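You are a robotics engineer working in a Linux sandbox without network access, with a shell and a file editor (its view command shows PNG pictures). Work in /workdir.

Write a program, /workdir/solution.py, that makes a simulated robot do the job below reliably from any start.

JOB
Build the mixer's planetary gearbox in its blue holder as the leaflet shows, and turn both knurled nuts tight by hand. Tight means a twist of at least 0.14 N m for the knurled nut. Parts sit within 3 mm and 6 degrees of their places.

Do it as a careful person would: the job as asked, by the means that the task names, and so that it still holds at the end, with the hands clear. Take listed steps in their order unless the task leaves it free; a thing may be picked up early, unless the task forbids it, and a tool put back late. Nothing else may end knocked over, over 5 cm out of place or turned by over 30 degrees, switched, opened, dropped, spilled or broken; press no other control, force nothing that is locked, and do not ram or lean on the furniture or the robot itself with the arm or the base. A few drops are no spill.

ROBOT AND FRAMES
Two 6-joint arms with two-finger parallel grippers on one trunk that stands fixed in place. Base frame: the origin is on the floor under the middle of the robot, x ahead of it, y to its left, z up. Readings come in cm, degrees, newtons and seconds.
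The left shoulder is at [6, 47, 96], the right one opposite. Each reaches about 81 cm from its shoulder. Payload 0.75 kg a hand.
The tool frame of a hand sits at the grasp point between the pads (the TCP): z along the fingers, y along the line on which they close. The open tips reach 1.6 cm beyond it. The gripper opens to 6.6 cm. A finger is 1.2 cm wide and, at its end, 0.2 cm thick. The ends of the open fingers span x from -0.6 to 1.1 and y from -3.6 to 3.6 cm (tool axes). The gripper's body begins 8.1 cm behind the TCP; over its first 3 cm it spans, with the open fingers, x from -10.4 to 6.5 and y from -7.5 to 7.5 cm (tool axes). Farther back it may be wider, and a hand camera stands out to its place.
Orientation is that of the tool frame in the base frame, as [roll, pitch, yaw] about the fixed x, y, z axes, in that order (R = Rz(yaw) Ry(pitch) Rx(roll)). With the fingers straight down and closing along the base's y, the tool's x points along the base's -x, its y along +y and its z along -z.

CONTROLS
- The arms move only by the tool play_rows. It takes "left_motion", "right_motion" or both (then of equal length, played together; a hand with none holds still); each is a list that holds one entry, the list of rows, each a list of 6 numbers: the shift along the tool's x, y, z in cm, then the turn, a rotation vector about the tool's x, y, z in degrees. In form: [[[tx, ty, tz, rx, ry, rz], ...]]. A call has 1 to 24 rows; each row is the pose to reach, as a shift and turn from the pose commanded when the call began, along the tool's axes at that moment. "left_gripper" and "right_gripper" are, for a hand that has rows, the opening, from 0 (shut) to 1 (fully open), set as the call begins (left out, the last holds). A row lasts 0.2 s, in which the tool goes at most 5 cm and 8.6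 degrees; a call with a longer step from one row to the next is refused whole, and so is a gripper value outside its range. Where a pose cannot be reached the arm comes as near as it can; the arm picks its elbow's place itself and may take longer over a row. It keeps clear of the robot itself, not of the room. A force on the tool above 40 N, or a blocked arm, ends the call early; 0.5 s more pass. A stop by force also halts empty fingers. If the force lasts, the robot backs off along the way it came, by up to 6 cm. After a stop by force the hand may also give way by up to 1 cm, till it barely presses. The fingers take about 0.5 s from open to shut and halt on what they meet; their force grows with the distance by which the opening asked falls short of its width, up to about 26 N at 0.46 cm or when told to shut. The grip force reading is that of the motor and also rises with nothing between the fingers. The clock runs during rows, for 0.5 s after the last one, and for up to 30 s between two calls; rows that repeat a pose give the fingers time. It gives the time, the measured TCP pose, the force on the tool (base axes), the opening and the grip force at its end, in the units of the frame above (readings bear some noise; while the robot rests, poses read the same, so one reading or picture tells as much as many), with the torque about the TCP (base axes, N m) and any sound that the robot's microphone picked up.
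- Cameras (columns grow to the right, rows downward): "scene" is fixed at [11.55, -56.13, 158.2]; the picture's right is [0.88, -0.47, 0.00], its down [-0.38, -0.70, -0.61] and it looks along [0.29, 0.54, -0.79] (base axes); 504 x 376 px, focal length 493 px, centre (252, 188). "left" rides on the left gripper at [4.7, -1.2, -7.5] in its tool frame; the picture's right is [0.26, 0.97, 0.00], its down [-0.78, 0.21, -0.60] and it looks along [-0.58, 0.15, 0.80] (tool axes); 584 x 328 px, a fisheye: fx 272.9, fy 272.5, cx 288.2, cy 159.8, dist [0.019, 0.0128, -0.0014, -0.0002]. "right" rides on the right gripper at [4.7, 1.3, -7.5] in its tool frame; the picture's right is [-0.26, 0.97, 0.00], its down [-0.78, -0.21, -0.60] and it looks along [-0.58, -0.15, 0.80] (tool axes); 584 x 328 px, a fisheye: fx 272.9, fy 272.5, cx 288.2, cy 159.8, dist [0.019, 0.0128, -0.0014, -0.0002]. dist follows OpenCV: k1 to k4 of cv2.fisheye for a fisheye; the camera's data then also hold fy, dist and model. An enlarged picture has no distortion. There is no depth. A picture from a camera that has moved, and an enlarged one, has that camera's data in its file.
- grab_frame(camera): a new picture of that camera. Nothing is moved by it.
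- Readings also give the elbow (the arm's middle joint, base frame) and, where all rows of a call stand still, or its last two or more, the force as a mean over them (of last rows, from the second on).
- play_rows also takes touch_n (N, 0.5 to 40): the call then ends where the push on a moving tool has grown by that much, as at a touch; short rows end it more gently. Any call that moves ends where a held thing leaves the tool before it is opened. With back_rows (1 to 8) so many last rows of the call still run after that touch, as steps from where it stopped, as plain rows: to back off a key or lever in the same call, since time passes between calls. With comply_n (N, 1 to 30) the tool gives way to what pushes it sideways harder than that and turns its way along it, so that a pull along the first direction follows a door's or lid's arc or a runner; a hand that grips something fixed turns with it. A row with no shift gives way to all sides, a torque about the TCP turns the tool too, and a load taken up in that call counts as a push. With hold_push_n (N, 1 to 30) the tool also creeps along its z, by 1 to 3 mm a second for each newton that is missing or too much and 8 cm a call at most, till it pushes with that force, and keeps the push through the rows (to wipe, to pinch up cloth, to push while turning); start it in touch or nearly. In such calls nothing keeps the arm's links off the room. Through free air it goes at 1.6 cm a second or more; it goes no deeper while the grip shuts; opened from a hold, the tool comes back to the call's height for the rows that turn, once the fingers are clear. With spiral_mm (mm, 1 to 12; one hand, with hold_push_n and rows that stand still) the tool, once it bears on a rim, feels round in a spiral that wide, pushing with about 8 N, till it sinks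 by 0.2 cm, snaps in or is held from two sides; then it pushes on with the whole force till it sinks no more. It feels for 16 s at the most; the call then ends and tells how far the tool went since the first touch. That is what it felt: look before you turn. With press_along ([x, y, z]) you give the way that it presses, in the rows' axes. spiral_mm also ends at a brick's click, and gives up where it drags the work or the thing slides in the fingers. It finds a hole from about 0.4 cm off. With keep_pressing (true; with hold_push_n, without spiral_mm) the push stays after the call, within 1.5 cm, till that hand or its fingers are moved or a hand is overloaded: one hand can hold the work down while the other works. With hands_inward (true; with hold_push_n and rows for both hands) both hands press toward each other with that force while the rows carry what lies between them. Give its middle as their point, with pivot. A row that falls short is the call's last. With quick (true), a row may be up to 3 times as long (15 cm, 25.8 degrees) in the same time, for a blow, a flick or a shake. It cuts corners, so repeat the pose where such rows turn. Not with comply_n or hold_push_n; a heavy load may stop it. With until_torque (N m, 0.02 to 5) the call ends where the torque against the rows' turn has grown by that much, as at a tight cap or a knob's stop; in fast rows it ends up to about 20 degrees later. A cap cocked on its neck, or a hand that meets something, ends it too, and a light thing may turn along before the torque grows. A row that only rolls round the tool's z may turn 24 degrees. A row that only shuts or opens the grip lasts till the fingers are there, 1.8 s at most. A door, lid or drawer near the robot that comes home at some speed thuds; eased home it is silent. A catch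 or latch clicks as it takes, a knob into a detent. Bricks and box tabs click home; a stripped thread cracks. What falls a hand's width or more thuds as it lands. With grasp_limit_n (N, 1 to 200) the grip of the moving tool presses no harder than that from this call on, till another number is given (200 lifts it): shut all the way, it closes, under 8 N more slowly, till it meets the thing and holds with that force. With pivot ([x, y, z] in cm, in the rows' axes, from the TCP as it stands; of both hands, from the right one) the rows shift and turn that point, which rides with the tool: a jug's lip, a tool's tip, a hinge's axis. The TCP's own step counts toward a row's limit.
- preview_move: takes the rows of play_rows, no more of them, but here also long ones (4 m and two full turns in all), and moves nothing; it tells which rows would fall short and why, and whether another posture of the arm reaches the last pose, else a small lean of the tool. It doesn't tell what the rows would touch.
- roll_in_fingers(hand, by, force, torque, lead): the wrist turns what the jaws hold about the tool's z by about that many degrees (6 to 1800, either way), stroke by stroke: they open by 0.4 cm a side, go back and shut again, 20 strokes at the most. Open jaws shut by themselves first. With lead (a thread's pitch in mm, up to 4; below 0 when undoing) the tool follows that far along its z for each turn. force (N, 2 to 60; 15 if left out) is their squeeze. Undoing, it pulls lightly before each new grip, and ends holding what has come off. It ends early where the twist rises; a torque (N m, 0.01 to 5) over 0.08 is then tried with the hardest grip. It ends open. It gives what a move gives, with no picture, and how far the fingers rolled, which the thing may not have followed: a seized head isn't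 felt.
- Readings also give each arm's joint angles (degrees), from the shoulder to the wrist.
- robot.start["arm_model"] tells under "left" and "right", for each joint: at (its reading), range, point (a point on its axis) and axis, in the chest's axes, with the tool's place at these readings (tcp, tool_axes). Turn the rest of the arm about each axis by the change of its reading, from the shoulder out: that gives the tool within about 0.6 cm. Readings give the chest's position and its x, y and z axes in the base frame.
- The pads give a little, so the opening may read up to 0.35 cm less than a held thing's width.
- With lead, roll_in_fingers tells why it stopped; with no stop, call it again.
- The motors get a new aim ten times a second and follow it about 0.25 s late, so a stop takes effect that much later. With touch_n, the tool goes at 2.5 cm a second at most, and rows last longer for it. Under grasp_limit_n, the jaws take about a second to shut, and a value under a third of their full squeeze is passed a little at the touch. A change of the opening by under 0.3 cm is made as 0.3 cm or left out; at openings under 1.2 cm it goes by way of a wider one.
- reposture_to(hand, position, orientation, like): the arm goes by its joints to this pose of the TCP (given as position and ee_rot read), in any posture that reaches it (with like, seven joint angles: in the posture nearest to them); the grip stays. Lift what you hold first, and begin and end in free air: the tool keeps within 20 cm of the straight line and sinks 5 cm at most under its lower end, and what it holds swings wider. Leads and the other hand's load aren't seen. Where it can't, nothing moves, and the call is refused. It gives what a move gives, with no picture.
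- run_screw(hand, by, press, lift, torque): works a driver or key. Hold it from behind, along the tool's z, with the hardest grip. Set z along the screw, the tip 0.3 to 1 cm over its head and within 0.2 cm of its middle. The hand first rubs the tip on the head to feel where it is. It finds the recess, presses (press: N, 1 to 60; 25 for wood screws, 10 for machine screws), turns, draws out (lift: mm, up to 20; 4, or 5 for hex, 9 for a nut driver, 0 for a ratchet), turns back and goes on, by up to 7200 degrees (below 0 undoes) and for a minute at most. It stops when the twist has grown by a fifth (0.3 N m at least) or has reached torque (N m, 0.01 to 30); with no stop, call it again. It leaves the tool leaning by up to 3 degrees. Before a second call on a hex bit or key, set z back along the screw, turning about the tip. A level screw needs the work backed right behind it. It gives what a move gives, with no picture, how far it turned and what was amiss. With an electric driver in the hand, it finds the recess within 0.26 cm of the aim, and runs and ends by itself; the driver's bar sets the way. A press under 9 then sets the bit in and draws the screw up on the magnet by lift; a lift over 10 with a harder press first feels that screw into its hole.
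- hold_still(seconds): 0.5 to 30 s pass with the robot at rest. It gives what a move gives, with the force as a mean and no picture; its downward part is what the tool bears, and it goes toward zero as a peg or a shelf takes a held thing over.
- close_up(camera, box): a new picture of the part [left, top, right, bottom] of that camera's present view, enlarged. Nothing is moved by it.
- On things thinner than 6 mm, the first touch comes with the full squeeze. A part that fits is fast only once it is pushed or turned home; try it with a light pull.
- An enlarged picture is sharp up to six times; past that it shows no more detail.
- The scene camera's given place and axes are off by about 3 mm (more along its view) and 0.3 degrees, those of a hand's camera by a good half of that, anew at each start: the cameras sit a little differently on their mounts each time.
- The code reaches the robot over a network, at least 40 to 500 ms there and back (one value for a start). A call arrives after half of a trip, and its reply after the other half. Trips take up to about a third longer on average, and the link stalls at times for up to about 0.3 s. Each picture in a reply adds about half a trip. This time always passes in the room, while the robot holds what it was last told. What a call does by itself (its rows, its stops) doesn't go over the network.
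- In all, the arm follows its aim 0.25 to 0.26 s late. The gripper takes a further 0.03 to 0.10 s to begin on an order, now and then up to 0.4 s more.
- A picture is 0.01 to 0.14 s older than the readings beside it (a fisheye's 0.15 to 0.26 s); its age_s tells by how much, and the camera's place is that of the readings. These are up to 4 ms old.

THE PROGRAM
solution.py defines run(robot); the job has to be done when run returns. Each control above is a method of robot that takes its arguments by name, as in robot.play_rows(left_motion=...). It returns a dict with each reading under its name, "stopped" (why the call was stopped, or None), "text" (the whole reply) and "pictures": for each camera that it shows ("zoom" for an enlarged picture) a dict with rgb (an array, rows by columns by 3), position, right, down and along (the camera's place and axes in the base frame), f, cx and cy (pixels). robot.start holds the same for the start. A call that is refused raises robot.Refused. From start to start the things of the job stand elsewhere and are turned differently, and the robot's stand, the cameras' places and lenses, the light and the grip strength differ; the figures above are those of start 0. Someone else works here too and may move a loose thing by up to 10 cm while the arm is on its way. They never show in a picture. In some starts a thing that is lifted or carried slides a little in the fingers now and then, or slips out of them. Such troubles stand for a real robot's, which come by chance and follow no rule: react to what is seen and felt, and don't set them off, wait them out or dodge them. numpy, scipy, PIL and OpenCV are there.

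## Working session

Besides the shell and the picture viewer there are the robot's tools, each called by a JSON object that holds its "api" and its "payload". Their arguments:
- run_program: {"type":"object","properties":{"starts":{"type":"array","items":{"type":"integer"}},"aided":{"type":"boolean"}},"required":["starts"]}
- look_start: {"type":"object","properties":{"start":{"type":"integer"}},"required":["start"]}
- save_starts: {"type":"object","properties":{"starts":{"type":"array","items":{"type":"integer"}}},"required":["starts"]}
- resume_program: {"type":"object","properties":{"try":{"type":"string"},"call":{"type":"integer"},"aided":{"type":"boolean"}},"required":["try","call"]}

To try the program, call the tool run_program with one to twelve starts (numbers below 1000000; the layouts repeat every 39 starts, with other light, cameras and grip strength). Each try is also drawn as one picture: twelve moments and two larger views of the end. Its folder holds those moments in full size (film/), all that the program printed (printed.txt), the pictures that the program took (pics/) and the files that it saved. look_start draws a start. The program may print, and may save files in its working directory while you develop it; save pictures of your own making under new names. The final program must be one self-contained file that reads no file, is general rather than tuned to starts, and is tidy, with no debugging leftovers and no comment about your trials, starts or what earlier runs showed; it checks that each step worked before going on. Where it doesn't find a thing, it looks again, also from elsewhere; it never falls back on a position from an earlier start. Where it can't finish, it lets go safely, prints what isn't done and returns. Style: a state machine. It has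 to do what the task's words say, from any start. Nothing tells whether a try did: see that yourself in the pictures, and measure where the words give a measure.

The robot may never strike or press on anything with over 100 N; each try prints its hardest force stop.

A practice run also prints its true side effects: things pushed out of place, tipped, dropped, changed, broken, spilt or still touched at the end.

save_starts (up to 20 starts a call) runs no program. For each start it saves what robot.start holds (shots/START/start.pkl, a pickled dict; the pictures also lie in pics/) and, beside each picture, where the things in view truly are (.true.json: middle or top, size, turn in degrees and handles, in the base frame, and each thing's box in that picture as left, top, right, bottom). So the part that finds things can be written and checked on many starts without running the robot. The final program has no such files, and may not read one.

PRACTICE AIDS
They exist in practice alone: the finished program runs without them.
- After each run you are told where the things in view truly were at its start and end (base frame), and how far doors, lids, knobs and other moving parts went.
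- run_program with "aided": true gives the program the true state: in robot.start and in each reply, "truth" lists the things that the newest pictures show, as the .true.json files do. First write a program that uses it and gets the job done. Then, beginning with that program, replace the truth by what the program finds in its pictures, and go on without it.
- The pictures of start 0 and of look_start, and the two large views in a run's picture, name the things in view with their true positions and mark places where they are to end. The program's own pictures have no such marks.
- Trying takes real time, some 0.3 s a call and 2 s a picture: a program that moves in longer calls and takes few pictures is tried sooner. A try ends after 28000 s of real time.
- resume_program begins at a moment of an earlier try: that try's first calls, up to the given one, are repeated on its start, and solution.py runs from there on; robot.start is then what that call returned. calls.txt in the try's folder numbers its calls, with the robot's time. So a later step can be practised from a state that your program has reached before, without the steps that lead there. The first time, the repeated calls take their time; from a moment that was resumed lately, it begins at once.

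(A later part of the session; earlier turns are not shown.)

```bash
cd /workdir; wc -l src/*.py dev/*.py; cat mk; cat src/a_geom.py src/b_shape.py src/c_view.py
```

```text
   100 src/a_geom.py
   138 src/b_shape.py
   252 src/c_view.py
   174 src/d_parts.py
   252 src/e_arm.py
   276 src/f_world.py
   116 src/g_see.py
   125 src/g_sort.py
   506 src/h_job.py
   154 dev/base.py
    22 dev/e1.py
    21 dev/e2.py
    23 dev/e3.py
    26 dev/e4.py
    54 dev/e5.py
     5 dev/ed.py
    82 dev/harness.py
    91 dev/lib.py
     9 dev/n0.py
    42 dev/n1.py
    33 dev/n2.py
    31 dev/n3.py
    27 dev/n4.py
    27 dev/n5.py
    34 dev/off.py
    17 dev/plot.py
    25 dev/t1.py
    49 dev/t2.py
    39 dev/t3.py
    43 dev/t4.py
    21 dev/t5.py
  2814 total
#!/bin/sh
# mk [dev modules]   (R=run:call resumes from that checkpoint)
cd /workdir; (for f in src/*.py; do cat $f; printf '\n\n'; done; for f in "$@"; do cat dev/$f.py; done
if [ -n "$R" ]; then python3 - <<P
import glob,base64
r,c='$R'.split(':'); f=glob.glob('runs/%s*/state_%04d.pkl'%(r,int(c)))[0]
print('RESUME=%r'%base64.b64encode(open(f,'rb').read()))
P
fi) > solution.py; python3 -m py_compile solution.py
import collections
import enum
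import functools
import itertools
import math
from dataclasses import dataclass, field

import cv2
import numpy as np
from scipy import ndimage
from scipy.optimize import least_squares, nnls
from scipy.spatial import ConvexHull
from scipy.spatial.transform import Rotation

# ----------------------------------------------------------------------------------------------
# Frames. Lengths are in cm, angles in degrees, poses are 4 x 4 matrices.
# ----------------------------------------------------------------------------------------------

RAD = np.pi / 180
BENCH = 74.0
UP = np.array([0.0, 0.0, 1.0])


def turn(vector):
    return cv2.Rodrigues(np.asarray(vector, float) * RAD)[0]


def turn_of(matrix):
    return Rotation.from_matrix(matrix).as_rotvec(degrees=True)


def about_y(angle):
    cos, sin = math.cos(angle * RAD), math.sin(angle * RAD)
    return np.array([[cos, 0, sin], [0, 1, 0], [-sin, 0, cos]])


def about_z(angle):
    cos, sin = math.cos(angle * RAD), math.sin(angle * RAD)
    return np.array([[cos, -sin, 0], [sin, cos, 0], [0, 0, 1]])


def pose(position=(0, 0, 0), rotation=None, yaw=0.0):
    result = np.eye(4)
    result[:3, :3] = about_z(yaw) if rotation is None else rotation
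    result[:3, 3] = position
    return result


def inverse(frame):
    return pose(-frame[:3, :3].T @ frame[:3, 3], frame[:3, :3].T)


def carry(frame, points):
    return np.asarray(points, float) @ frame[:3, :3].T + frame[:3, 3]


def nudge(step, pivot):
    """The motion that turns by step[3:] about the pivot and shifts by step[:3]."""
    rotation = turn(step[3:])
    return pose(pivot - rotation @ pivot + step[:3], rotation)


def shifted(frame, shift):
    return pose(frame[:3, 3] + shift, frame[:3, :3])


def gap(target, frame):
    """Shift and turn, in base axes, that lead from a frame to the target."""
    return np.r_[target[:3, 3] - frame[:3, 3], turn_of(target[:3, :3] @ frame[:3, :3].T)]


def between(start, end, share):
    step = gap(end, start) * share
    return pose(start[:3, 3] + step[:3], turn(step[3:]) @ start[:3, :3])


def yaw_of(frame):
    return np.arctan2(frame[1, 0] - frame[0, 1], frame[0, 0] + frame[1, 1]) / RAD


def tilt_of(frame):
    return np.arccos(np.clip(frame[2, 2], -1, 1)) / RAD


def wrap(angle, period=360.0):
    return (angle + period / 2) % period - period / 2


def heading(angle):
    return np.stack([np.cos(angle * RAD), np.sin(angle * RAD), np.zeros_like(angle)], -1)


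def length(vector):
    return np.linalg.norm(vector, axis=-1)


def unit(vector):
    return vector / (length(vector)[..., None] + 1e-12)


# ----------------------------------------------------------------------------------------------
# Shapes: edges to look for, and solids that hide them or stand in the way.
# ----------------------------------------------------------------------------------------------


class Shape:
    def __init__(self, spacing=0.12):
        self.spacing = spacing
        self.points = np.zeros((0, 3))
        self.tangents = np.zeros((0, 3))
        self.barrels = []
        self.tubes = []
        self.hulls = []
        self.corners = []

    def add(self, points, tangents):
        self.points = np.vstack([self.points, points])
        self.tangents = np.vstack([self.tangents, np.broadcast_to(tangents, np.shape(points))])
        return self

    def line(self, start, end):
        start, end = np.array(start, float), np.array(end, float)
        count = max(1, round(length(end - start) / self.spacing))
        along = (np.arange(count)[:, None] + 0.5) / count
        return self.add(start + along * (end - start), unit(end - start))

    def outline(self, corners, z):
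        for start, end in zip(corners, np.roll(corners, 1, axis=0)):
            self.line([*start[:2], z], [*end[:2], z])
        return self

    def circle(self, radius, z, at=(0, 0), angles=None):
        if angles is None:
            count = max(12, round(2 * np.pi * radius / self.spacing))
            angles = (np.arange(count) + 0.5) * 360 / count
        return self.add(heading(angles) * radius + [*at, z], heading(angles + 90))

    def barrel(self, radius, low, high, at=(0, 0)):
        """The two sides of an upright cylinder, wherever it is seen from."""
        count = max(2, round((high - low) / self.spacing))
        heights = low + (np.arange(count) + 0.5) / count * (high - low)
        self.barrels.append((np.array([*at, 0.0]), radius, heights))
        return self

    def tube(self, radius, low, high, bore=0.0, at=(0, 0)):
        self.tubes.append((*at, radius, bore, low, high))
        return self

    def drum(self, radius, low, high, bore=0.0):
        self.tube(radius, low, high, bore).barrel(radius, low, high)
        return self.circle(radius, low).circle(radius, high)

    def pin(self, radius, low, high, at=(0, 0)):
        """An upright rod with a chamfered end."""
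        self.tube(radius, low, high - 0.1, at=at).barrel(radius, low, high - 0.1, at)
        return self.circle(radius - 0.09, high, at).circle(radius, high - 0.1, at)

    def teeth(self, count, tip, root, z):
        for angle in np.arange(count) * 360 / count:
            out, side = heading(angle), heading(angle + 90)
            self.add([out * tip + UP * z], side)
            for way in (-0.065, 0.065):
                self.add([out * (tip + root) / 2 + side * way + UP * z],
                         unit(out * (tip - root) - side * way))
        return self

    def hull(self, corners):
        self.corners.append(np.asarray(corners, float))
        self.hulls.append(np.unique(ConvexHull(corners).equations.round(6), axis=0))
        return self

    def box(self, xs, ys, zs):
        return self.hull(np.array(list(itertools.product(xs, ys, zs)), float))

    def skin(self):
        """Points spread over its solids."""
        points = []
        for x, y, radius, bore, low, high in self.tubes:
            for out in np.arange(radius, bore, -0.5):
                count = int(out * 16) + 4
                rim = heading(np.arange(count) * 360 / count) * out + (x, y, 0)
                levels = np.linspace(high, low, int((high - low) / 0.4) + 2)
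                points += [rim + UP * z for z in levels[:None if out == radius else 1]]
        for corners in self.corners:
            for start, end in itertools.combinations(corners, 2):
                points.append(np.linspace(start, end, int(length(end - start) / 0.5) + 2))
        return np.unique(np.vstack(points).round(3), axis=0)

    def edges(self, eye):
        """Edge points and their directions, for an eye given in the shape's frame."""
        points, tangents = [self.points], [self.tangents]
        for centre, radius, heights in self.barrels:
            towards = eye[:2] - centre[:2]
            if length(towards) > radius + 0.5:
                middle = np.arctan2(towards[1], towards[0]) / RAD
                half = np.arccos(radius / length(towards)) / RAD
                for side in (middle - half, middle + half):
                    points.append(centre + heading(side) * radius + heights[:, None] * UP)
                    tangents.append(np.tile(UP, (len(heights), 1)))
        return np.vstack(points), np.vstack(tangents)

    def hides(self, points, eye, grow):
        """Which points, in the shape's frame, lie behind its solids grown by so much."""
        rays = eye - points
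        rays[np.abs(rays) < 1e-9] = 1e-9
        hidden = np.zeros(len(points), bool)
        for x, y, radius, bore, low, high in self.tubes:
            ends = (np.array([[low - grow], [high + grow]]) - points[:, 2]) / rays[:, 2]
            first, last = np.maximum(ends.min(0), 0), np.minimum(ends.max(0), 1)
            start, slope = points[:, :2] - (x, y), rays[:, :2]
            nearest = np.clip(-(start * slope).sum(1) / (slope ** 2).sum(1), first, last)
            least, at_first, at_last = (
                length(start + slope * t[:, None]) for t in (nearest, first, last))
            hidden |= ((first < last) & (least < radius + grow)
                       & (np.maximum(at_first, at_last) > bore - grow * (bore > 0)))
        for planes in self.hulls:
            rate = rays @ planes[:, :3].T + 1e-12
            cross = (grow - planes[:, 3] - points @ planes[:, :3].T) / rate
            first = np.where(rate < 0, cross, 0).max(1, initial=0)
            last = np.where(rate > 0, cross, 1).min(1, initial=1)
            hidden |= first < last
        return hidden

    def distance(self, points):
        """About how far points, in the shape's frame, are from its solids."""
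        nearest = np.full(len(points), 99.0)
        for x, y, radius, bore, low, high in self.tubes:
            out = length(points[:, :2] - (x, y))
            across = np.maximum(out - radius, bore - out) if bore else out - radius
            upright = np.maximum(low - points[:, 2], points[:, 2] - high)
            outside = np.hypot(np.maximum(across, 0), np.maximum(upright, 0))
            nearest = np.minimum(nearest, outside + np.minimum(np.maximum(across, upright), 0))
        for planes in self.hulls:
            nearest = np.minimum(nearest, (points @ planes[:, :3].T + planes[:, 3]).max(1))
        return nearest


# ----------------------------------------------------------------------------------------------
# Pictures, and fitting shapes to their edges.
# ----------------------------------------------------------------------------------------------


def camera_frame(picture):
    axes = np.stack([picture["right"], picture["down"], picture["along"]], 1)
    return pose(picture["position"], Rotation.from_matrix(axes).as_matrix())


class View:
    """A picture with its lens and the camera's best known pose."""

    def __init__(self, picture, frame=None):
        self.rgb = np.asarray(picture["rgb"])
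        self.frame = camera_frame(picture) if frame is None else frame
        self.focal = np.array([picture["f"], picture.get("fy", picture["f"])])
        self.centre = np.array([picture["cx"], picture["cy"]]) - 0.5
        self.fisheye = picture["dist"] if picture.get("model") == "fisheye" else None
        self.size = np.array(self.rgb.shape[1::-1])
        self.blockers = []
        self.grains = {}
        self.smooth = cv2.GaussianBlur(self.rgb.astype(np.float32), (0, 0), 0.8)

    @property
    def eye(self):
        return self.frame[:3, 3]

    def tint(self):
        """How much redder and bluer than the green bench each pixel is, and how much lighter."""
        red, green, blue = np.moveaxis(np.log(self.smooth + 8), 2, 0)
        tint = np.stack([red - green, blue - green, green], -1)
        greenish = (tint[..., 0] < -0.07) & (np.abs(tint[..., 1] + 0.19) < 0.12) & (green > 4.2)
        return tint - (np.median(tint[greenish], 0) if greenish.any() else (-0.17, -0.19, 5.1))

    def colours(self):
        redder, bluer, lighter = np.moveaxis(self.tint, 2, 0)
        blurred = cv2.GaussianBlur(lighter, (0, 0), 1)
        plain = np.hypot(*np.gradient(blurred)) < 0.04
        return {"green": (np.hypot(redder, bluer) < 0.1) & plain,
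                "blue": (bluer > 0.15) & (bluer > redder + 0.1),
                "red": (redder > 0.55) & (bluer > -0.1),
                "bronze": (redder > 0.2) & (bluer < -0.12),
                "black": lighter < -0.5}

    def colours_of(self, shape, frame, others=()):
        """The colours that a body may have, going by its pixels."""
        pixels = self.grid[0][self.covered_by(shape, frame)]
        level = frame[2, 3] + shape.skin[:, 2].mean()
        x, y = pixels[self.sees(self.on_level(pixels, level), others)].T
        lighter = self.tint[y, x, 2]
        glaring = (lighter > 0.2) & ~self.colours["bronze"][y, x]
        for colour, least in (("red", 0.08 * len(x)), ("bronze", 0.25 * (~glaring).sum() + 3),
                              ("blue", 0.5 * len(x) - 1)):
            if self.colours[colour][y, x].sum() > least:
                return [colour]
        return ["black"] * bool(np.median(lighter) < -0.45) + ["steel"] * bool(np.median(lighter) > -0.8)

    def grid(self):
        """Pixels spread over the picture, and the places on the bench's level that they show."""
        step = 1 if self.fisheye is not None else 2
        pixels = np.stack(np.meshgrid(*(np.arange(0, size, step) for size in self.size)), -1)
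        return pixels, self.on_level(pixels, BENCH)

    def covered_by(self, shape, frame, grow=0.0):
        """Which pixels of the grid show this body."""
        pixels, places = self.grid
        outline = self.project(carry(frame, shape.skin))
        margin = 2 + 1.5 * grow * self.scale(frame[:3, 3])
        near = ((pixels > outline.min(0) - margin) & (pixels < outline.max(0) + margin)).all(-1)
        back, beyond = inverse(frame), 2 * places[near] - self.eye
        near[near] = shape.hides(carry(back, beyond), carry(back, self.eye), grow)
        return near

    def project(self, points):
        local = (np.asarray(points, float) - self.eye) @ self.frame[:3, :3]
        if self.fisheye is None:
            return local[..., :2] / np.maximum(local[..., 2:], 1e-3) * self.focal + self.centre
        out = length(local[..., :2])[..., None] + 1e-9
        angle = np.arctan2(out, local[..., 2:])
        bent = angle * np.polyval([*self.fisheye[::-1], 1], angle ** 2)
        return local[..., :2] / out * bent * self.focal + self.centre

    def rays(self, pixels):
        flat = (np.asarray(pixels, float) - self.centre) / self.focal
        if self.fisheye is not None:
            bent = angle = length(flat)[..., None] + 1e-9
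            for _ in range(6):
                angle = bent / np.polyval([*self.fisheye[::-1], 1], angle ** 2)
            flat = flat / bent * np.tan(np.minimum(angle, 1.5))
        return unit(np.concatenate([flat, np.ones_like(flat[..., :1])], -1)) @ self.frame[:3, :3].T

    def on_level(self, pixels, z):
        rays = self.rays(pixels)
        return self.eye + rays * ((z - self.eye[2]) / np.minimum(rays[..., 2:], -1e-3))

    def inside(self, pixels, margin=0):
        return ((pixels >= margin) & (pixels <= self.size - 1 - margin)).all(-1)

    def scale(self, point):
        """Pixels to the cm at a point."""
        across = unit(np.cross(point - self.eye, self.frame[:3, 1]))
        return length(self.project(point + 0.1 * across) - self.project(point)) * 10

    def box_round(self, point, radius):
        """The square of the picture that shows what lies round a point."""
        half = np.clip(radius * self.scale(point), self.size[0] / 12, self.size[1] / 2)
        middle = np.clip(self.project(point), half, self.size - half)
        return [*(middle - half).tolist(), *(middle + half).tolist()]

    def sample(self, pixels, image=None):
        pixels = np.asarray(pixels, np.float32)
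        return cv2.remap(self.smooth if image is None else image, pixels[..., 0], pixels[..., 1],
                         cv2.INTER_LINEAR, borderMode=cv2.BORDER_REPLICATE)

    def sees(self, points, others=()):
        """Which points are in the picture and behind nothing."""
        seen = self.inside(self.project(points), 3)
        for shape, frame, grow in [*others, *self.blockers]:
            back = inverse(frame)
            seen[seen] = ~shape.hides(carry(back, points[seen]), carry(back, self.eye), grow)
        return seen

    def edges(self, bodies, others=()):
        """Points of the bodies' visible edges, their pixels, and the edges' normals there."""
        points, tangents = [], []
        for shape, frame in bodies:
            local, along = shape.edges(carry(inverse(frame), self.eye))
            points.append(carry(frame, local))
            tangents.append(along @ frame[:3, :3].T)
        points, tangents = np.vstack(points), np.vstack(tangents)
        seen = self.sees(points, [(*body, -0.012) for body in bodies] + list(others))
        seen &= np.abs((unit(points - self.eye) * tangents).sum(1)) < 0.97
        points, tangents = points[seen], tangents[seen]
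        pixels = self.project(points)
        along = unit(self.project(points + 0.01 * tangents) - pixels)
        return points, pixels, along[:, ::-1] * (1, -1)

    def steps_across(self, pixels, normals, reach):
        """Where the colour steps along each normal within so many pixels, and how clearly."""
        offsets = np.arange(-reach - 2.0, reach + 2.5)
        sideways = normals[:, ::-1] * (1, -1)
        middle = pixels[:, None] + normals[:, None] * offsets[:, None]
        left, centre, right = (self.sample(middle + k * sideways[:, None]) for k in (-1.5, 0, 1.5))
        profile = (left + centre + right) / 3
        slope = length(profile[:, 2:] - profile[:, :-2]) / 2
        drift = length(right - left)[:, 2:-2] / 3
        before, here, after = slope[:, :-2], slope[:, 1:-1], slope[:, 2:]
        peak = (here > before) & (here >= after) & self.inside(middle[:, 2:-2], 2)
        place = offsets[2:-2] + 0.5 * (before - after) / np.minimum(before - 2 * here + after, -1e-6)
        clarity = here ** 2 / (here ** 2 + 25 + 4 * drift ** 2)
        return np.where(peak, place, 0), np.where(peak, clarity, 0)

    def grain_of(self, shrink):
        """The direction of the edges, as a doubled angle, in the picture made smaller."""
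        if shrink not in self.grains:
            small = cv2.resize(cv2.GaussianBlur(self.smooth, (0, 0), 0.6 * shrink), None,
                               fx=1 / shrink, fy=1 / shrink, interpolation=cv2.INTER_LINEAR)
            across, down = (cv2.Sobel(small, cv2.CV_32F, 1 - k, k) / 8 for k in (0, 1))
            xx, yy, xy = (across ** 2).sum(2), (down ** 2).sum(2), (across * down).sum(2)
            self.grains[shrink] = np.stack([xx - yy, 2 * xy]) / (xx + yy + 20)
        return self.grains[shrink]

    def best_shift(self, bodies, reach, others=(), grain=0.06):
        """The shift in pixels, within reach (cm), that lays the bodies' edges on the picture's."""
        points, pixels, normals = self.edges(bodies, others)
        if len(points) < 8:
            return np.zeros(2), 0.0
        scale = self.scale(points.mean(0))
        shrink = max(1.0, round(2 * grain * scale) / 2)
        span = int(np.ceil(reach * scale / shrink))
        grain = self.grain_of(shrink)
        cells = np.round((pixels + 0.5) / shrink + 0.5).astype(int)
        cells = np.clip(cells, 0, np.array(grain.shape[:0:-1]) + 1)
        grain = np.pad(grain, ((0, 0), (span + 1, span + 1), (span + 1, span + 1)))
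        doubled = np.stack([normals[:, 0] ** 2 - normals[:, 1] ** 2, 2 * normals.prod(1)], 1)
        score = np.zeros((2 * span + 1,) * 2, np.float32)
        for (x, y), (a, b) in zip(cells, doubled.astype(np.float32)):
            window = grain[:, y:y + 2 * span + 1, x:x + 2 * span + 1]
            score += a * window[0] + b * window[1]
        y, x = np.unravel_index(score.argmax(), score.shape)
        return (np.array([x, y]) - span) * shrink, float(score.max() / len(cells))


@dataclass
class Fit:
    motion: np.ndarray
    spread: np.ndarray
    match: float
    count: int


def spread_of(shift, angle):
    """Covariance of a pose from its standard deviations of shift and of turn."""
    return np.diag(np.r_[np.broadcast_to(shift, 3), np.broadcast_to(angle, 3)] ** 2 + 1e-10)


def pixel_rates(view, points, pivot):
    """How the points' pixels follow a nudge about the pivot."""
    pixels = view.project(points)
    by_shift = np.stack([view.project(points + 0.01 * axis) - pixels for axis in np.eye(3)], 2) * 100
    by_turn = np.cross((points - pivot)[:, None], by_shift) * RAD
    return np.concatenate([by_shift, by_turn], 2)


def fit(views, bodies, pivot, spread, others=(), search=0.0, reach=0.2, grain=0.06):
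    """Move the bodies as one, within the given spread, till their edges lie on the pictures'."""
    stiffness = np.linalg.inv(spread)
    step = np.zeros(6)

    def moved():
        return [(shape, nudge(step, pivot) @ frame) for shape, frame in bodies]

    if search:
        shift, _ = views[0].best_shift(bodies, search, others, grain)
        points = views[0].edges(bodies, others)[0]
        if len(points):
            rates = pixel_rates(views[0], points, pivot).reshape(-1, 6)
            weight = 10 / len(points)
            step = np.linalg.solve(weight * rates.T @ rates + stiffness,
                                   weight * rates.T @ np.tile(shift, len(points)))
    information, matches = stiffness, np.zeros(0)
    for width in (reach, reach / 2, reach / 4):
        found = []
        for view in views:
            points, pixels, normals = view.edges(moved(), others)
            if len(points) >= 6:
                window = max(3, int(round(width * view.scale(points.mean(0)))))
                rates = np.einsum("nk,nkj->nj", normals, pixel_rates(view, points, pivot + step[:3]))
                found.append((rates, window, *view.steps_across(pixels, normals, window)))
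        change = np.zeros(6)
        for share in (0.5, 0.5, 0.35, 0.35, 0.25, 0.25, 0.2):
            information, pull, matches = stiffness.copy(), -stiffness @ (step + change), [np.zeros(0)]
            for rates, window, places, clarity in found:
                blur = max(0.8, share * window)
                misses = places - (rates @ change)[:, None]
                likely = clarity * np.exp(-0.5 * (misses / blur) ** 2)
                likely /= likely.sum(1, keepdims=True) + 0.2
                trust = 1 / (4 * blur ** 2)
                information += trust * (rates.T * likely.sum(1)) @ rates
                pull += trust * rates.T @ (likely * misses).sum(1)
                matches.append((clarity * (np.abs(misses) < 1.5)).max(1))
            change += np.linalg.solve(information, pull)
            matches = np.concatenate(matches)
        step = np.r_[step[:3] + change[:3], turn_of(turn(change[3:]) @ turn(step[3:]))]
    match = float(matches.mean()) if len(matches) else 0.0
    return Fit(nudge(step, pivot), np.linalg.inv(information), match, len(matches))
```

```bash
cd /workdir; cat src/d_parts.py src/e_arm.py
```

```text
# ----------------------------------------------------------------------------------------------
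# The holder and the parts. Each frame lies on the axis, at the bottom; ears lie along its y.
# ----------------------------------------------------------------------------------------------


def rectangle(x, y):
    return np.array([[x, y], [-x, y], [-x, -y], [x, -y]])


def holder_shape():
    shape = Shape(0.2).box((-4.2, 4.2), (-5.5, 5.5), (0, 0.6)).outline(rectangle(4.17, 5.46), 0.58)
    shape.outline(rectangle(2.65, 3.1), 3.6).outline(rectangle(2.65, 3.1), 0.6)
    shape.outline(rectangle(0.5, 2.8) - (3.45, 0), 0.65).circle(1.0, 2.36)
    for side in (-1, 1):
        shape.box((side * 1.9, side * 2.65), (-3.1, 3.1), (0, 3.6))
        shape.box((-2.65, 2.65), (side * 2.35, side * 3.1), (0, 3.6))
        shape.line((side * 1.9, -3.1, 3.6), (side * 1.9, 3.1, 3.6))
        shape.line((-1.7, side * 2.35, 3.6), (1.7, side * 2.35, 3.6))
    for corner, bolt in zip(rectangle(2.65, 3.1), rectangle(3.4, 4.7)):
        shape.line((*corner, 0.6), (*corner, 3.6))
        shape.outline(heading(np.arange(6) * 60.0)[:, :2] * 0.425 + bolt, 0.9)
        shape.tube(0.37, 0, 0.9, at=bolt)
    return shape


def add_ears(shape, low, high, holes=True):
    for side, at in zip((-1, 1), STUDS):
        angles = np.arange(-135.0, 136, 15) + 90 * side
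        shape.tube(0.62, low, high, 0.28 * holes, at).barrel(0.62, low, high, at)
        shape.circle(0.62, low, at, angles).circle(0.62, high, at, angles)
        shape.box((-0.35, 0.35), (side * 2.7, side * 3.1), (low, high))
        if holes:
            shape.circle(0.37, high, at)
    return shape


def housing_shape():
    shape = add_ears(Shape().drum(2.8, 1.4, 2.6, 1.62), 1.4, 2.6, holes=False)
    shape.tube(1.7, 0, 1.7, 0.82).circle(1.705, 2.6).circle(1.62, 1.7).circle(0.82, 1.7)
    for at in STUDS:
        shape.pin(0.245, 2.6, 7.52, at)
    return shape


def ring_shape(height):
    return add_ears(Shape().drum(2.8, 0, height, 2.35), 0, height)


def cover_shape():
    shape = add_ears(Shape().drum(2.8, 0, 0.7, 0.55), 0, 0.7).drum(1.47, 0.7, 1.58, 1.12)
    return shape.circle(1.2, 1.58).circle(0.55, 0.88)


def carrier_shape(pins, low, high, top, foot):
    shape = Shape(0.1).drum(2.15, low, high - 0.045).circle(2.105, high)
    shape.tube(foot, 0, low).barrel(foot, 0.1, low)
    for at in pin_places(pins):
        shape.pin(0.29, high, top, at)
    return shape.circle(foot - 0.03, 0.1)


def pin_places(count):
    return heading(np.arange(count) * 360 / count)[:, :2] * 1.5


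def bearing_shape(radius, height, bore, seal):
    shape = Shape(0.08).drum(radius, 0, height - 0.04, bore).circle(bore, height - 0.04)
    for edge in (bore + 0.045, *seal, radius - 0.043):
        shape.circle(edge, height)
    return shape


def planet_shape(height):
    shape = Shape(0.06).tube(0.85, 0, height, 0.3).teeth(18, 0.96, 0.78, height)
    shape.circle(0.38, height).circle(0.31, height - 0.07).barrel(0.97, 0, height)
    return shape.circle(0.97, 0, angles=np.arange(18) * 20.0)


def pinion_shape():
    shape = Shape(0.08).tube(0.55, 0, 1.0).teeth(12, 0.68, 0.48, 1.0).barrel(0.66, 0, 1.0)
    return shape.circle(0.66, 0, angles=np.arange(12) * 30.0).pin(0.39, 1.0, 3.8)


def nut_shape():
    ridges = np.arange(30) * 12.0
    shape = Shape(0.05).tube(0.87, 1.8, 1.9, 0.32).tube(0.92, 1.0, 1.81, 0.26).barrel(0.99, 1.0, 1.82)
    for (radius, half, z), way in itertools.product(((0.9, 0.033, 1.9), (0.953, 0.046, 1.83)), (-1, 1)):
        out, side = heading(ridges), heading(ridges + 90) * way
        shape.add(out * radius + side * half + UP * z, unit(out - 1.1 * side))
    shape.circle(0.99, 1.0, angles=ridges).circle(0.317, 1.9).circle(0.272, 1.84)
    return shape.tube(0.585, 0, 1.0).barrel(0.585, 0, 1.0).circle(0.585, 0)


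def block_shape():
    corners = rectangle(2.28, 9.6)
    shape = Shape(0.25).box((-2.28, 2.28), (-9.6, 9.6), (0, 2.72)).outline(corners, 0).outline(corners, 2.72)
    return shape.circle(0.95, 2.72, (0, -6.5)).circle(0.95, 2.72, (0, 6.5))


@dataclass(eq=False)
class Kind:
    name: str
    shape: Shape
    colour: str
    height: float
    width: float  # between the fingers
    grip: float  # how low the fingertips come, above its bottom
    period: float  # the turn after which it looks the same, 0 for any
    eared: bool = False
    reversible: bool = False
    slant: float = 0.0  # from how far off the vertical it is best watched

    @property
    def size(self):
        return max(self.height, self.width + 2.5 * self.eared)


STUDS = np.array([[0, -3.42], [0, 3.42]])
HOLDER = holder_shape()
HOUSING = Kind("housing", housing_shape(), "steel", 7.5, 5.6, 1.6, 180, eared=True)
LARGE_BEARING = Kind("large bearing", bearing_shape(1.6, 0.9, 0.753, (0.957, 1.425)), "red",
                     0.9, 3.2, 0.45, 0, reversible=True)
OUTPUT_CARRIER = Kind("output carrier", carrier_shape(4, 4.31, 4.85, 6.0, 0.73), "steel",
                      6.0, 4.3, 4.0, 90)
STEEL_PLANET = Kind("steel planet", planet_shape(1.2), "steel", 1.2, 1.8, 0.55, 20, reversible=True)
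TALL_RING = Kind("tall black ring gear", ring_shape(2.0), "black", 2.0, 5.6, 0.7, 180, True, True)
BLACK_CARRIER = Kind("black planet carrier", carrier_shape(3, 1.36, 1.77, 2.6, 0.66), "black",
                     2.6, 4.3, 1.25, 120)
BRONZE_PLANET = Kind("bronze planet", planet_shape(0.9), "bronze", 0.9, 1.8, 0.3, 20, reversible=True)
SHORT_RING = Kind("short bronze ring gear", ring_shape(1.4), "bronze", 1.4, 5.6, 0.3, 180, True, True)
PINION = Kind("motor pinion", pinion_shape(), "steel", 3.8, 0.78, 1.9, 30)
COVER = Kind("end cover", cover_shape(), "steel", 1.58, 5.6, 0.15, 180, eared=True)
SMALL_BEARING = Kind("small bearing", bearing_shape(1.1, 0.7, 0.4, (0.58, 0.985)), "red",
                     0.7, 2.2, 0.2, 0, reversible=True)
NUT = Kind("knurled nut", nut_shape(), "bronze", 1.9, 2.0, 1.0, 12)
BLOCK = Kind("wooden block", block_shape(), "bronze", 2.72, 19.2, 0, 180)
PARTS = [HOUSING, LARGE_BEARING, OUTPUT_CARRIER, STEEL_PLANET, TALL_RING, BLACK_CARRIER,
         BRONZE_PLANET, SHORT_RING, PINION, COVER, SMALL_BEARING, NUT]


# ----------------------------------------------------------------------------------------------
# The gripper, in the tool's frame.
# ----------------------------------------------------------------------------------------------

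FULL_OPENING = 6.6
PINCH = np.array([0.41, 0, 1.15])
FINGER = [(1.6, -0.09, 0.91, 0, 0.18), (-1, -1.04, 1.42, 0.26, 1.35),
          (-4.5, -2.8, 2.0, 0.48, 2.9), (-8.1, -3.2, 2.9, 0.6, 3.6)]


@functools.lru_cache(maxsize=None)
def fingers(opening):
    """Both fingers, from their sections: height, least and most x, inner and outer y."""
    shape = Shape(0.08)
    for side in (-1, 1):
        sections = [np.array([(x, side * (opening / 2 + y), z) for x, y in
                              ((back, inner), (front, inner), (front, outer), (back, outer))])
                    for z, back, front, inner, outer in FINGER]
        for lower, upper in itertools.pairwise(sections):
            shape.hull(np.vstack([lower, upper]))
        tip, above = sections[:2]
        shape.line(tip[0], tip[1]).line(tip[1], tip[2]).line(tip[0], above[0]).line(tip[2], above[2])
    return shape


def palm_shape():
    shape = Shape().box((-3.6, 3.6), (-7.5, 7.5), (-12, -8.1)).box((2, 6.7), (-3.6, 3.6), (-12, -6.9))
    shape.hull([(x, y, z) for y in (-2.4, 2.4)
                for x, z in ((-3, -8.1), (-10.5, -9.4), (-12, -12), (-9, -15), (-3, -15))])
    return shape.box((-4, 4), (-4, 4), (-24, -12))


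PALM = palm_shape()
HAND_CORNERS = np.vstack([PINCH, *PALM.corners])
# ----------------------------------------------------------------------------------------------
# The arms.
# ----------------------------------------------------------------------------------------------

JOINTS = [0, 1, 3, 4, 5, 6]
SHOULDER = 1
PLAY = np.array([0.3, 1.7, 0.3, 0.3, 0.2, 0.4])  # how far a joint's aim turns back before it follows
SIDE_LEAD = 0.8  # how far the aim may lie beside a tool that is held up


class Trouble(Exception):
    """A step did not go as planned."""


class Chain:
    """The angles of an arm's six joints against the pose of its tool."""

    def __init__(self, model, chest):
        at = np.array(model["at"])[JOINTS]
        _, self.shoulder, elbow, _, wrist, _ = np.array(model["point"])[JOINTS] + chest
        self.limits = np.array(model["range"])[JOINTS].T
        self.sense = np.sign(model["axis"][0][2])
        upper = elbow - self.shoulder
        self.upper, self.fore = length(upper), length(wrist - elbow)
        self.hand = length(model["tcp"] + chest - wrist)
        self.crook = math.atan2(upper @ heading(self.sense * at[0]), upper[2]) / RAD - at[1]

    def forward(self, angles):
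        swing, shoulder, elbow, twist, bend, roll = angles
        base = about_z(self.sense * swing)
        fore = base @ about_y(shoulder + elbow)
        tool = fore @ about_z(self.sense * twist) @ about_y(bend) @ about_z(self.sense * roll)
        return pose(self.shoulder + self.upper * base @ about_y(shoulder + self.crook)[:, 2]
                    + self.fore * fore[:, 2] + self.hand * tool[:, 2], tool)

    def backward(self, tool):
        """The angles for a pose, with the elbow up and the wrist bent forward; None if too far."""
        x, y, z = tool[:3, 3] - self.hand * tool[:3, 2] - self.shoulder
        span = math.hypot(x, y, z)
        if not 10 < span < self.upper + self.fore:
            return None
        swing = math.atan2(y, x) / RAD
        elbow = math.acos((span ** 2 - self.upper ** 2 - self.fore ** 2) / (2 * self.upper * self.fore))
        shoulder = math.atan2(math.hypot(x, y), z) - math.atan2(
            self.fore * math.sin(elbow), self.upper + self.fore * math.cos(elbow))
        wrist = (about_z(swing) @ about_y((shoulder + elbow) / RAD)).T @ tool[:3, :3]
        return np.array([self.sense * swing, shoulder / RAD - self.crook, elbow / RAD + self.crook,
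                         self.sense * math.atan2(wrist[1, 2], wrist[0, 2]) / RAD,
                         math.acos(min(1.0, wrist[2, 2])) / RAD,
                         self.sense * math.atan2(wrist[2, 1], -wrist[2, 0]) / RAD])

    def nearest(self, tool, angles):
        """The angles for a pose that lies close to the one at the given angles."""
        for _ in range(4):
            rates = self.rates(angles)
            angles = angles + np.linalg.solve(rates.T @ rates + 1e-4 * np.eye(6),
                                              rates.T @ gap(tool, self.forward(angles)))
        return angles

    def rates(self, angles):
        here = self.forward(angles)
        return np.stack([gap(self.forward(angles + step), here) for step in np.eye(6) / 100], 1) * 100


class Arm:
    """One arm. Its motors lag behind their aim and the tool lies off their readings; poses given
    to it and read from it are true ones, as well as the pictures have shown them."""

    def __init__(self, robot, name):
        self.robot, self.name = robot, name
        self.chain = Chain(robot.start["arm_model"][name], np.array(robot.start["chest position"]))
        self.note(robot.start)
        self.aim = self.chain.forward(self.angles)
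        self.lens = View(robot.start["pictures"][name])
        self.given_mount = self.mount = inverse(self.aim) @ self.lens.frame
        self.offsets = np.zeros(6)
        self.correction = np.eye(4)
        self.lag = np.array([-0.1, -1.8, 0.3, 0.0, -0.5, -0.2])
        self.play = PLAY / 2
        self.asked = FULL_OPENING

    def note(self, reply):
        rotation = Rotation.from_euler("xyz", reply[self.name + "_ee_rot"], degrees=True)
        self.angles = self.chain.nearest(pose(reply[self.name + "_position"], rotation.as_matrix()),
                                         np.array(reply[self.name + "_joint angles"])[JOINTS])
        self.opening = reply[self.name + "_opening"]
        self.force = np.array(reply[self.name + "_wrist_force"])
        self.torque = np.array(reply[self.name + "_wrist_torque"])

    @property
    def tool(self):
        return self.tool_at(self.angles)

    def tool_at(self, angles):
        return self.correction @ self.chain.forward(angles + self.offsets)

    def angles_for(self, tool):
        angles = self.chain.backward(inverse(self.correction) @ tool)
        return None if angles is None else angles - self.offsets

    def strain(self, tool):
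        """How awkward a pose is for the arm: 0 at ease, 1 or more where it must not be sent."""
        angles = self.angles_for(tool)
        if angles is None:
            return 9.0
        low, high = self.chain.limits
        room = np.minimum(angles - low, high - angles).min()
        return max(0.0, (12 - room) / 8, (50 - angles[2]) / 24, (30 - angles[4]) / 18,
                   (abs(angles[3]) - 100) / 40)

    def send(self, aims, **options):
        """Send the motors' aim through these poses. Returns why it was stopped, if it was."""
        for first in range(0, len(aims), 24):
            back = inverse(self.aim)
            rows = [[*(back @ aim)[:3, 3].tolist(), *turn_of((back @ aim)[:3, :3]).tolist()]
                    for aim in aims[first:first + 24]]
            reply = self.robot.play_rows(**{self.name + "_motion": [rows]}, **options)
            self.note(reply)
            self.aim = aims[first + len(rows) - 1]
            if reply["stopped"]:
                self.aim = self.chain.forward(self.angles)
                return reply["stopped"]
        return None

    @property
    def lead(self):
        return self.chain.nearest(self.aim, self.angles) - self.angles

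    def drive(self, path, **options):
        """Run the joints' aim through these angles."""
        aims = [self.aim]
        for aim in map(self.chain.forward, path):
            start, way = aims[-1], gap(aim, aims[-1])
            count = int(max(length(way[:3]) / 4.8, length(way[3:]) / 8.3)) + 1
            aims += [between(start, aim, (k + 1) / count) for k in range(count)]
        stopped = self.send(aims[1:], **options)
        if stopped:
            self.play = PLAY / 2
            raise Trouble(stopped)

    def follow(self, path, **options):
        """Run the joints through these angles, leading each by its usual lag in the way it goes."""
        aims, last = [], self.angles
        for angles in path:
            before = self.play
            self.play = np.where(np.abs(angles - last) > 0.015, PLAY * (angles > last), before)
            if abs(self.play - before)[SHOULDER] > 0.6:
                aims.append(last + self.lag + self.play)
            aims.append(angles + self.lag + self.play)
            last = angles
        self.drive(aims, **options)
        self.lag = self.lag + np.clip(last - self.angles, -0.6, 0.6) / 4

    def glide(self, path, pace=1.0, **options):
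        """Follow a line of joint angles, easing in and out."""
        path = np.vstack([self.angles, path])
        tools = [self.chain.forward(angles) for angles in path]
        ways = np.array([gap(*pair) for pair in itertools.pairwise(tools)])
        marks = np.cumsum(np.r_[0, np.maximum(length(ways[:, :3]) / 3, length(ways[:, 3:]) / 7)])
        marks /= pace
        ease = min(marks[-1] / 2, 1.5)
        count = int(marks[-1] + 2 * ease) + 2
        speed = np.minimum(np.arange(count) + 0.7, np.arange(count)[::-1] + 0.3).clip(0, 2 * ease + 0.01)
        times = np.cumsum(speed) / speed.sum() * marks[-1]
        self.follow(np.stack([np.interp(times, marks, joint) for joint in path.T], 1), **options)

    def line(self, start, end):
        """Joint angles along the straight line between two poses."""
        way = gap(end, start)
        count = int(max(length(way[:3]), length(way[3:]) / 3)) + 1
        path = [self.angles_for(between(start, end, (k + 1) / count)) for k in range(count)]
        if any(angles is None for angles in path):
            raise Trouble("out of reach")
        return path

    def slide(self, target, pace=0.6, **options):
        self.glide(self.line(self.tool, target), pace, **options)

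    def miss(self, target, point):
        """Shift of a point of the tool, and turn, that are left to the target."""
        return np.r_[carry(target, point) - carry(self.tool, point), gap(target, self.tool)[3:]]

    def approach(self, miss, point):
        """One fine step. A joint that turns back gets lost in its play, so few of them do."""
        rates = self.chain.rates(self.angles + self.offsets)
        rates[:3] += np.cross(rates[3:].T * RAD, self.tool[:3, :3] @ point).T
        weights = np.array([50, 50, 12, 2, 2, 1])
        gains = np.r_[0.65, 0.65, 0.85, [np.clip(length(miss[3:]) / 3, 0.4, 0.9)] * 3]
        weighted = np.vstack([rates * weights[:, None], 1.5 * np.eye(6)])
        wanted = np.r_[miss * weights * gains, np.zeros(6)]
        ways, choices = np.where(self.play > PLAY / 2, 1, -1), []
        for signs in map(np.array, itertools.product((1, -1), repeat=6)):
            amounts, left = nnls(weighted * signs, wanted)
            bother = (signs != ways) @ [2, 9 * (ways[SHOULDER] > 0), 3, 1, 2, 0.1]
            choices.append((left ** 2 + bother, amounts * signs))
        change = min(choices, key=lambda choice: choice[0])[1]
        lead = self.lead - 0.6 * PLAY * ways * (change * ways < -0.01)
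        sideways = rates[:2] @ lead
        if length(sideways) > SIDE_LEAD:
            lead -= np.linalg.solve(rates, np.r_[sideways - SIDE_LEAD * unit(sideways), np.zeros(4)])
        if change[SHOULDER] > 0.01:
            lead[SHOULDER] = max(self.lead[SHOULDER], self.lag[SHOULDER] + PLAY[SHOULDER] - 0.4)
        elif change[SHOULDER] < -0.01:
            lead[SHOULDER] = min(self.lead[SHOULDER], self.lag[SHOULDER] + 0.3)
        self.play = np.where(np.abs(change) > 0.01, PLAY * (change > 0), self.play)
        self.drive([self.angles + lead + share * change for share in (0.7, 1)])

    def settle(self, target, point=PINCH, within=0.08, under=0.3):
        """Bring a point of the tool to where it lies in the target pose, or at most so far under."""
        for tried in range(24):
            miss, slack = self.miss(target, point), max(1, tried / 8)
            if (length(miss[:2]) < within * slack and -0.1 < miss[2] / slack < under
                    and length(miss[3:]) < 1.2 * slack):
                return
            if tried % 7 == 4 and length(miss[3:]) > 1.5 * slack:  # fine steps mend no tilt
                self.slide(shifted(target, UP * 0.6), 0.3)
            else:
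                self.approach(np.r_[miss[:2], max(miss[2], -0.4), miss[3:]], point)
        raise Trouble("the arm does not get to its place")

    def relax(self):
        """Take the downward push off the tool."""
        lead = self.lead
        lead[SHOULDER] = min(lead[SHOULDER], self.lag[SHOULDER] + PLAY[SHOULDER] - 0.5)
        self.drive([self.angles + lead])

    def grip(self, opening, force=200):
        self.asked = float(np.clip(opening, 0, FULL_OPENING))
        return self.send([self.aim], grasp_limit_n=force,
                         **{self.name + "_gripper": self.asked / FULL_OPENING})

    def look(self, point, radius):
        """An enlarged picture of what lies round a point."""
        self.lens.frame = self.tool @ self.mount
        reply = self.robot.close_up(camera=self.name, box=self.lens.box_round(point, radius))
        return self.view_of(reply["pictures"]["zoom"])

    def look_wide(self):
        return self.view_of(self.robot.grab_frame(camera=self.name)["pictures"][self.name])

    def correct(self, motion, view):
        """Take in that the world appeared in a view as if moved so."""
        back = inverse(motion)
        self.correction = back @ self.correction
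        view.frame = back @ view.frame
        view.blockers = [(shape, back @ frame, grow) for shape, frame, grow in view.blockers]

    def view_of(self, picture):
        self.angles = self.chain.nearest(camera_frame(picture) @ inverse(self.given_mount), self.angles)
        view = View(picture, self.tool @ self.mount)
        view.blockers.append((fingers(round(self.opening, 1)), self.tool, 0.06))
        return view
```

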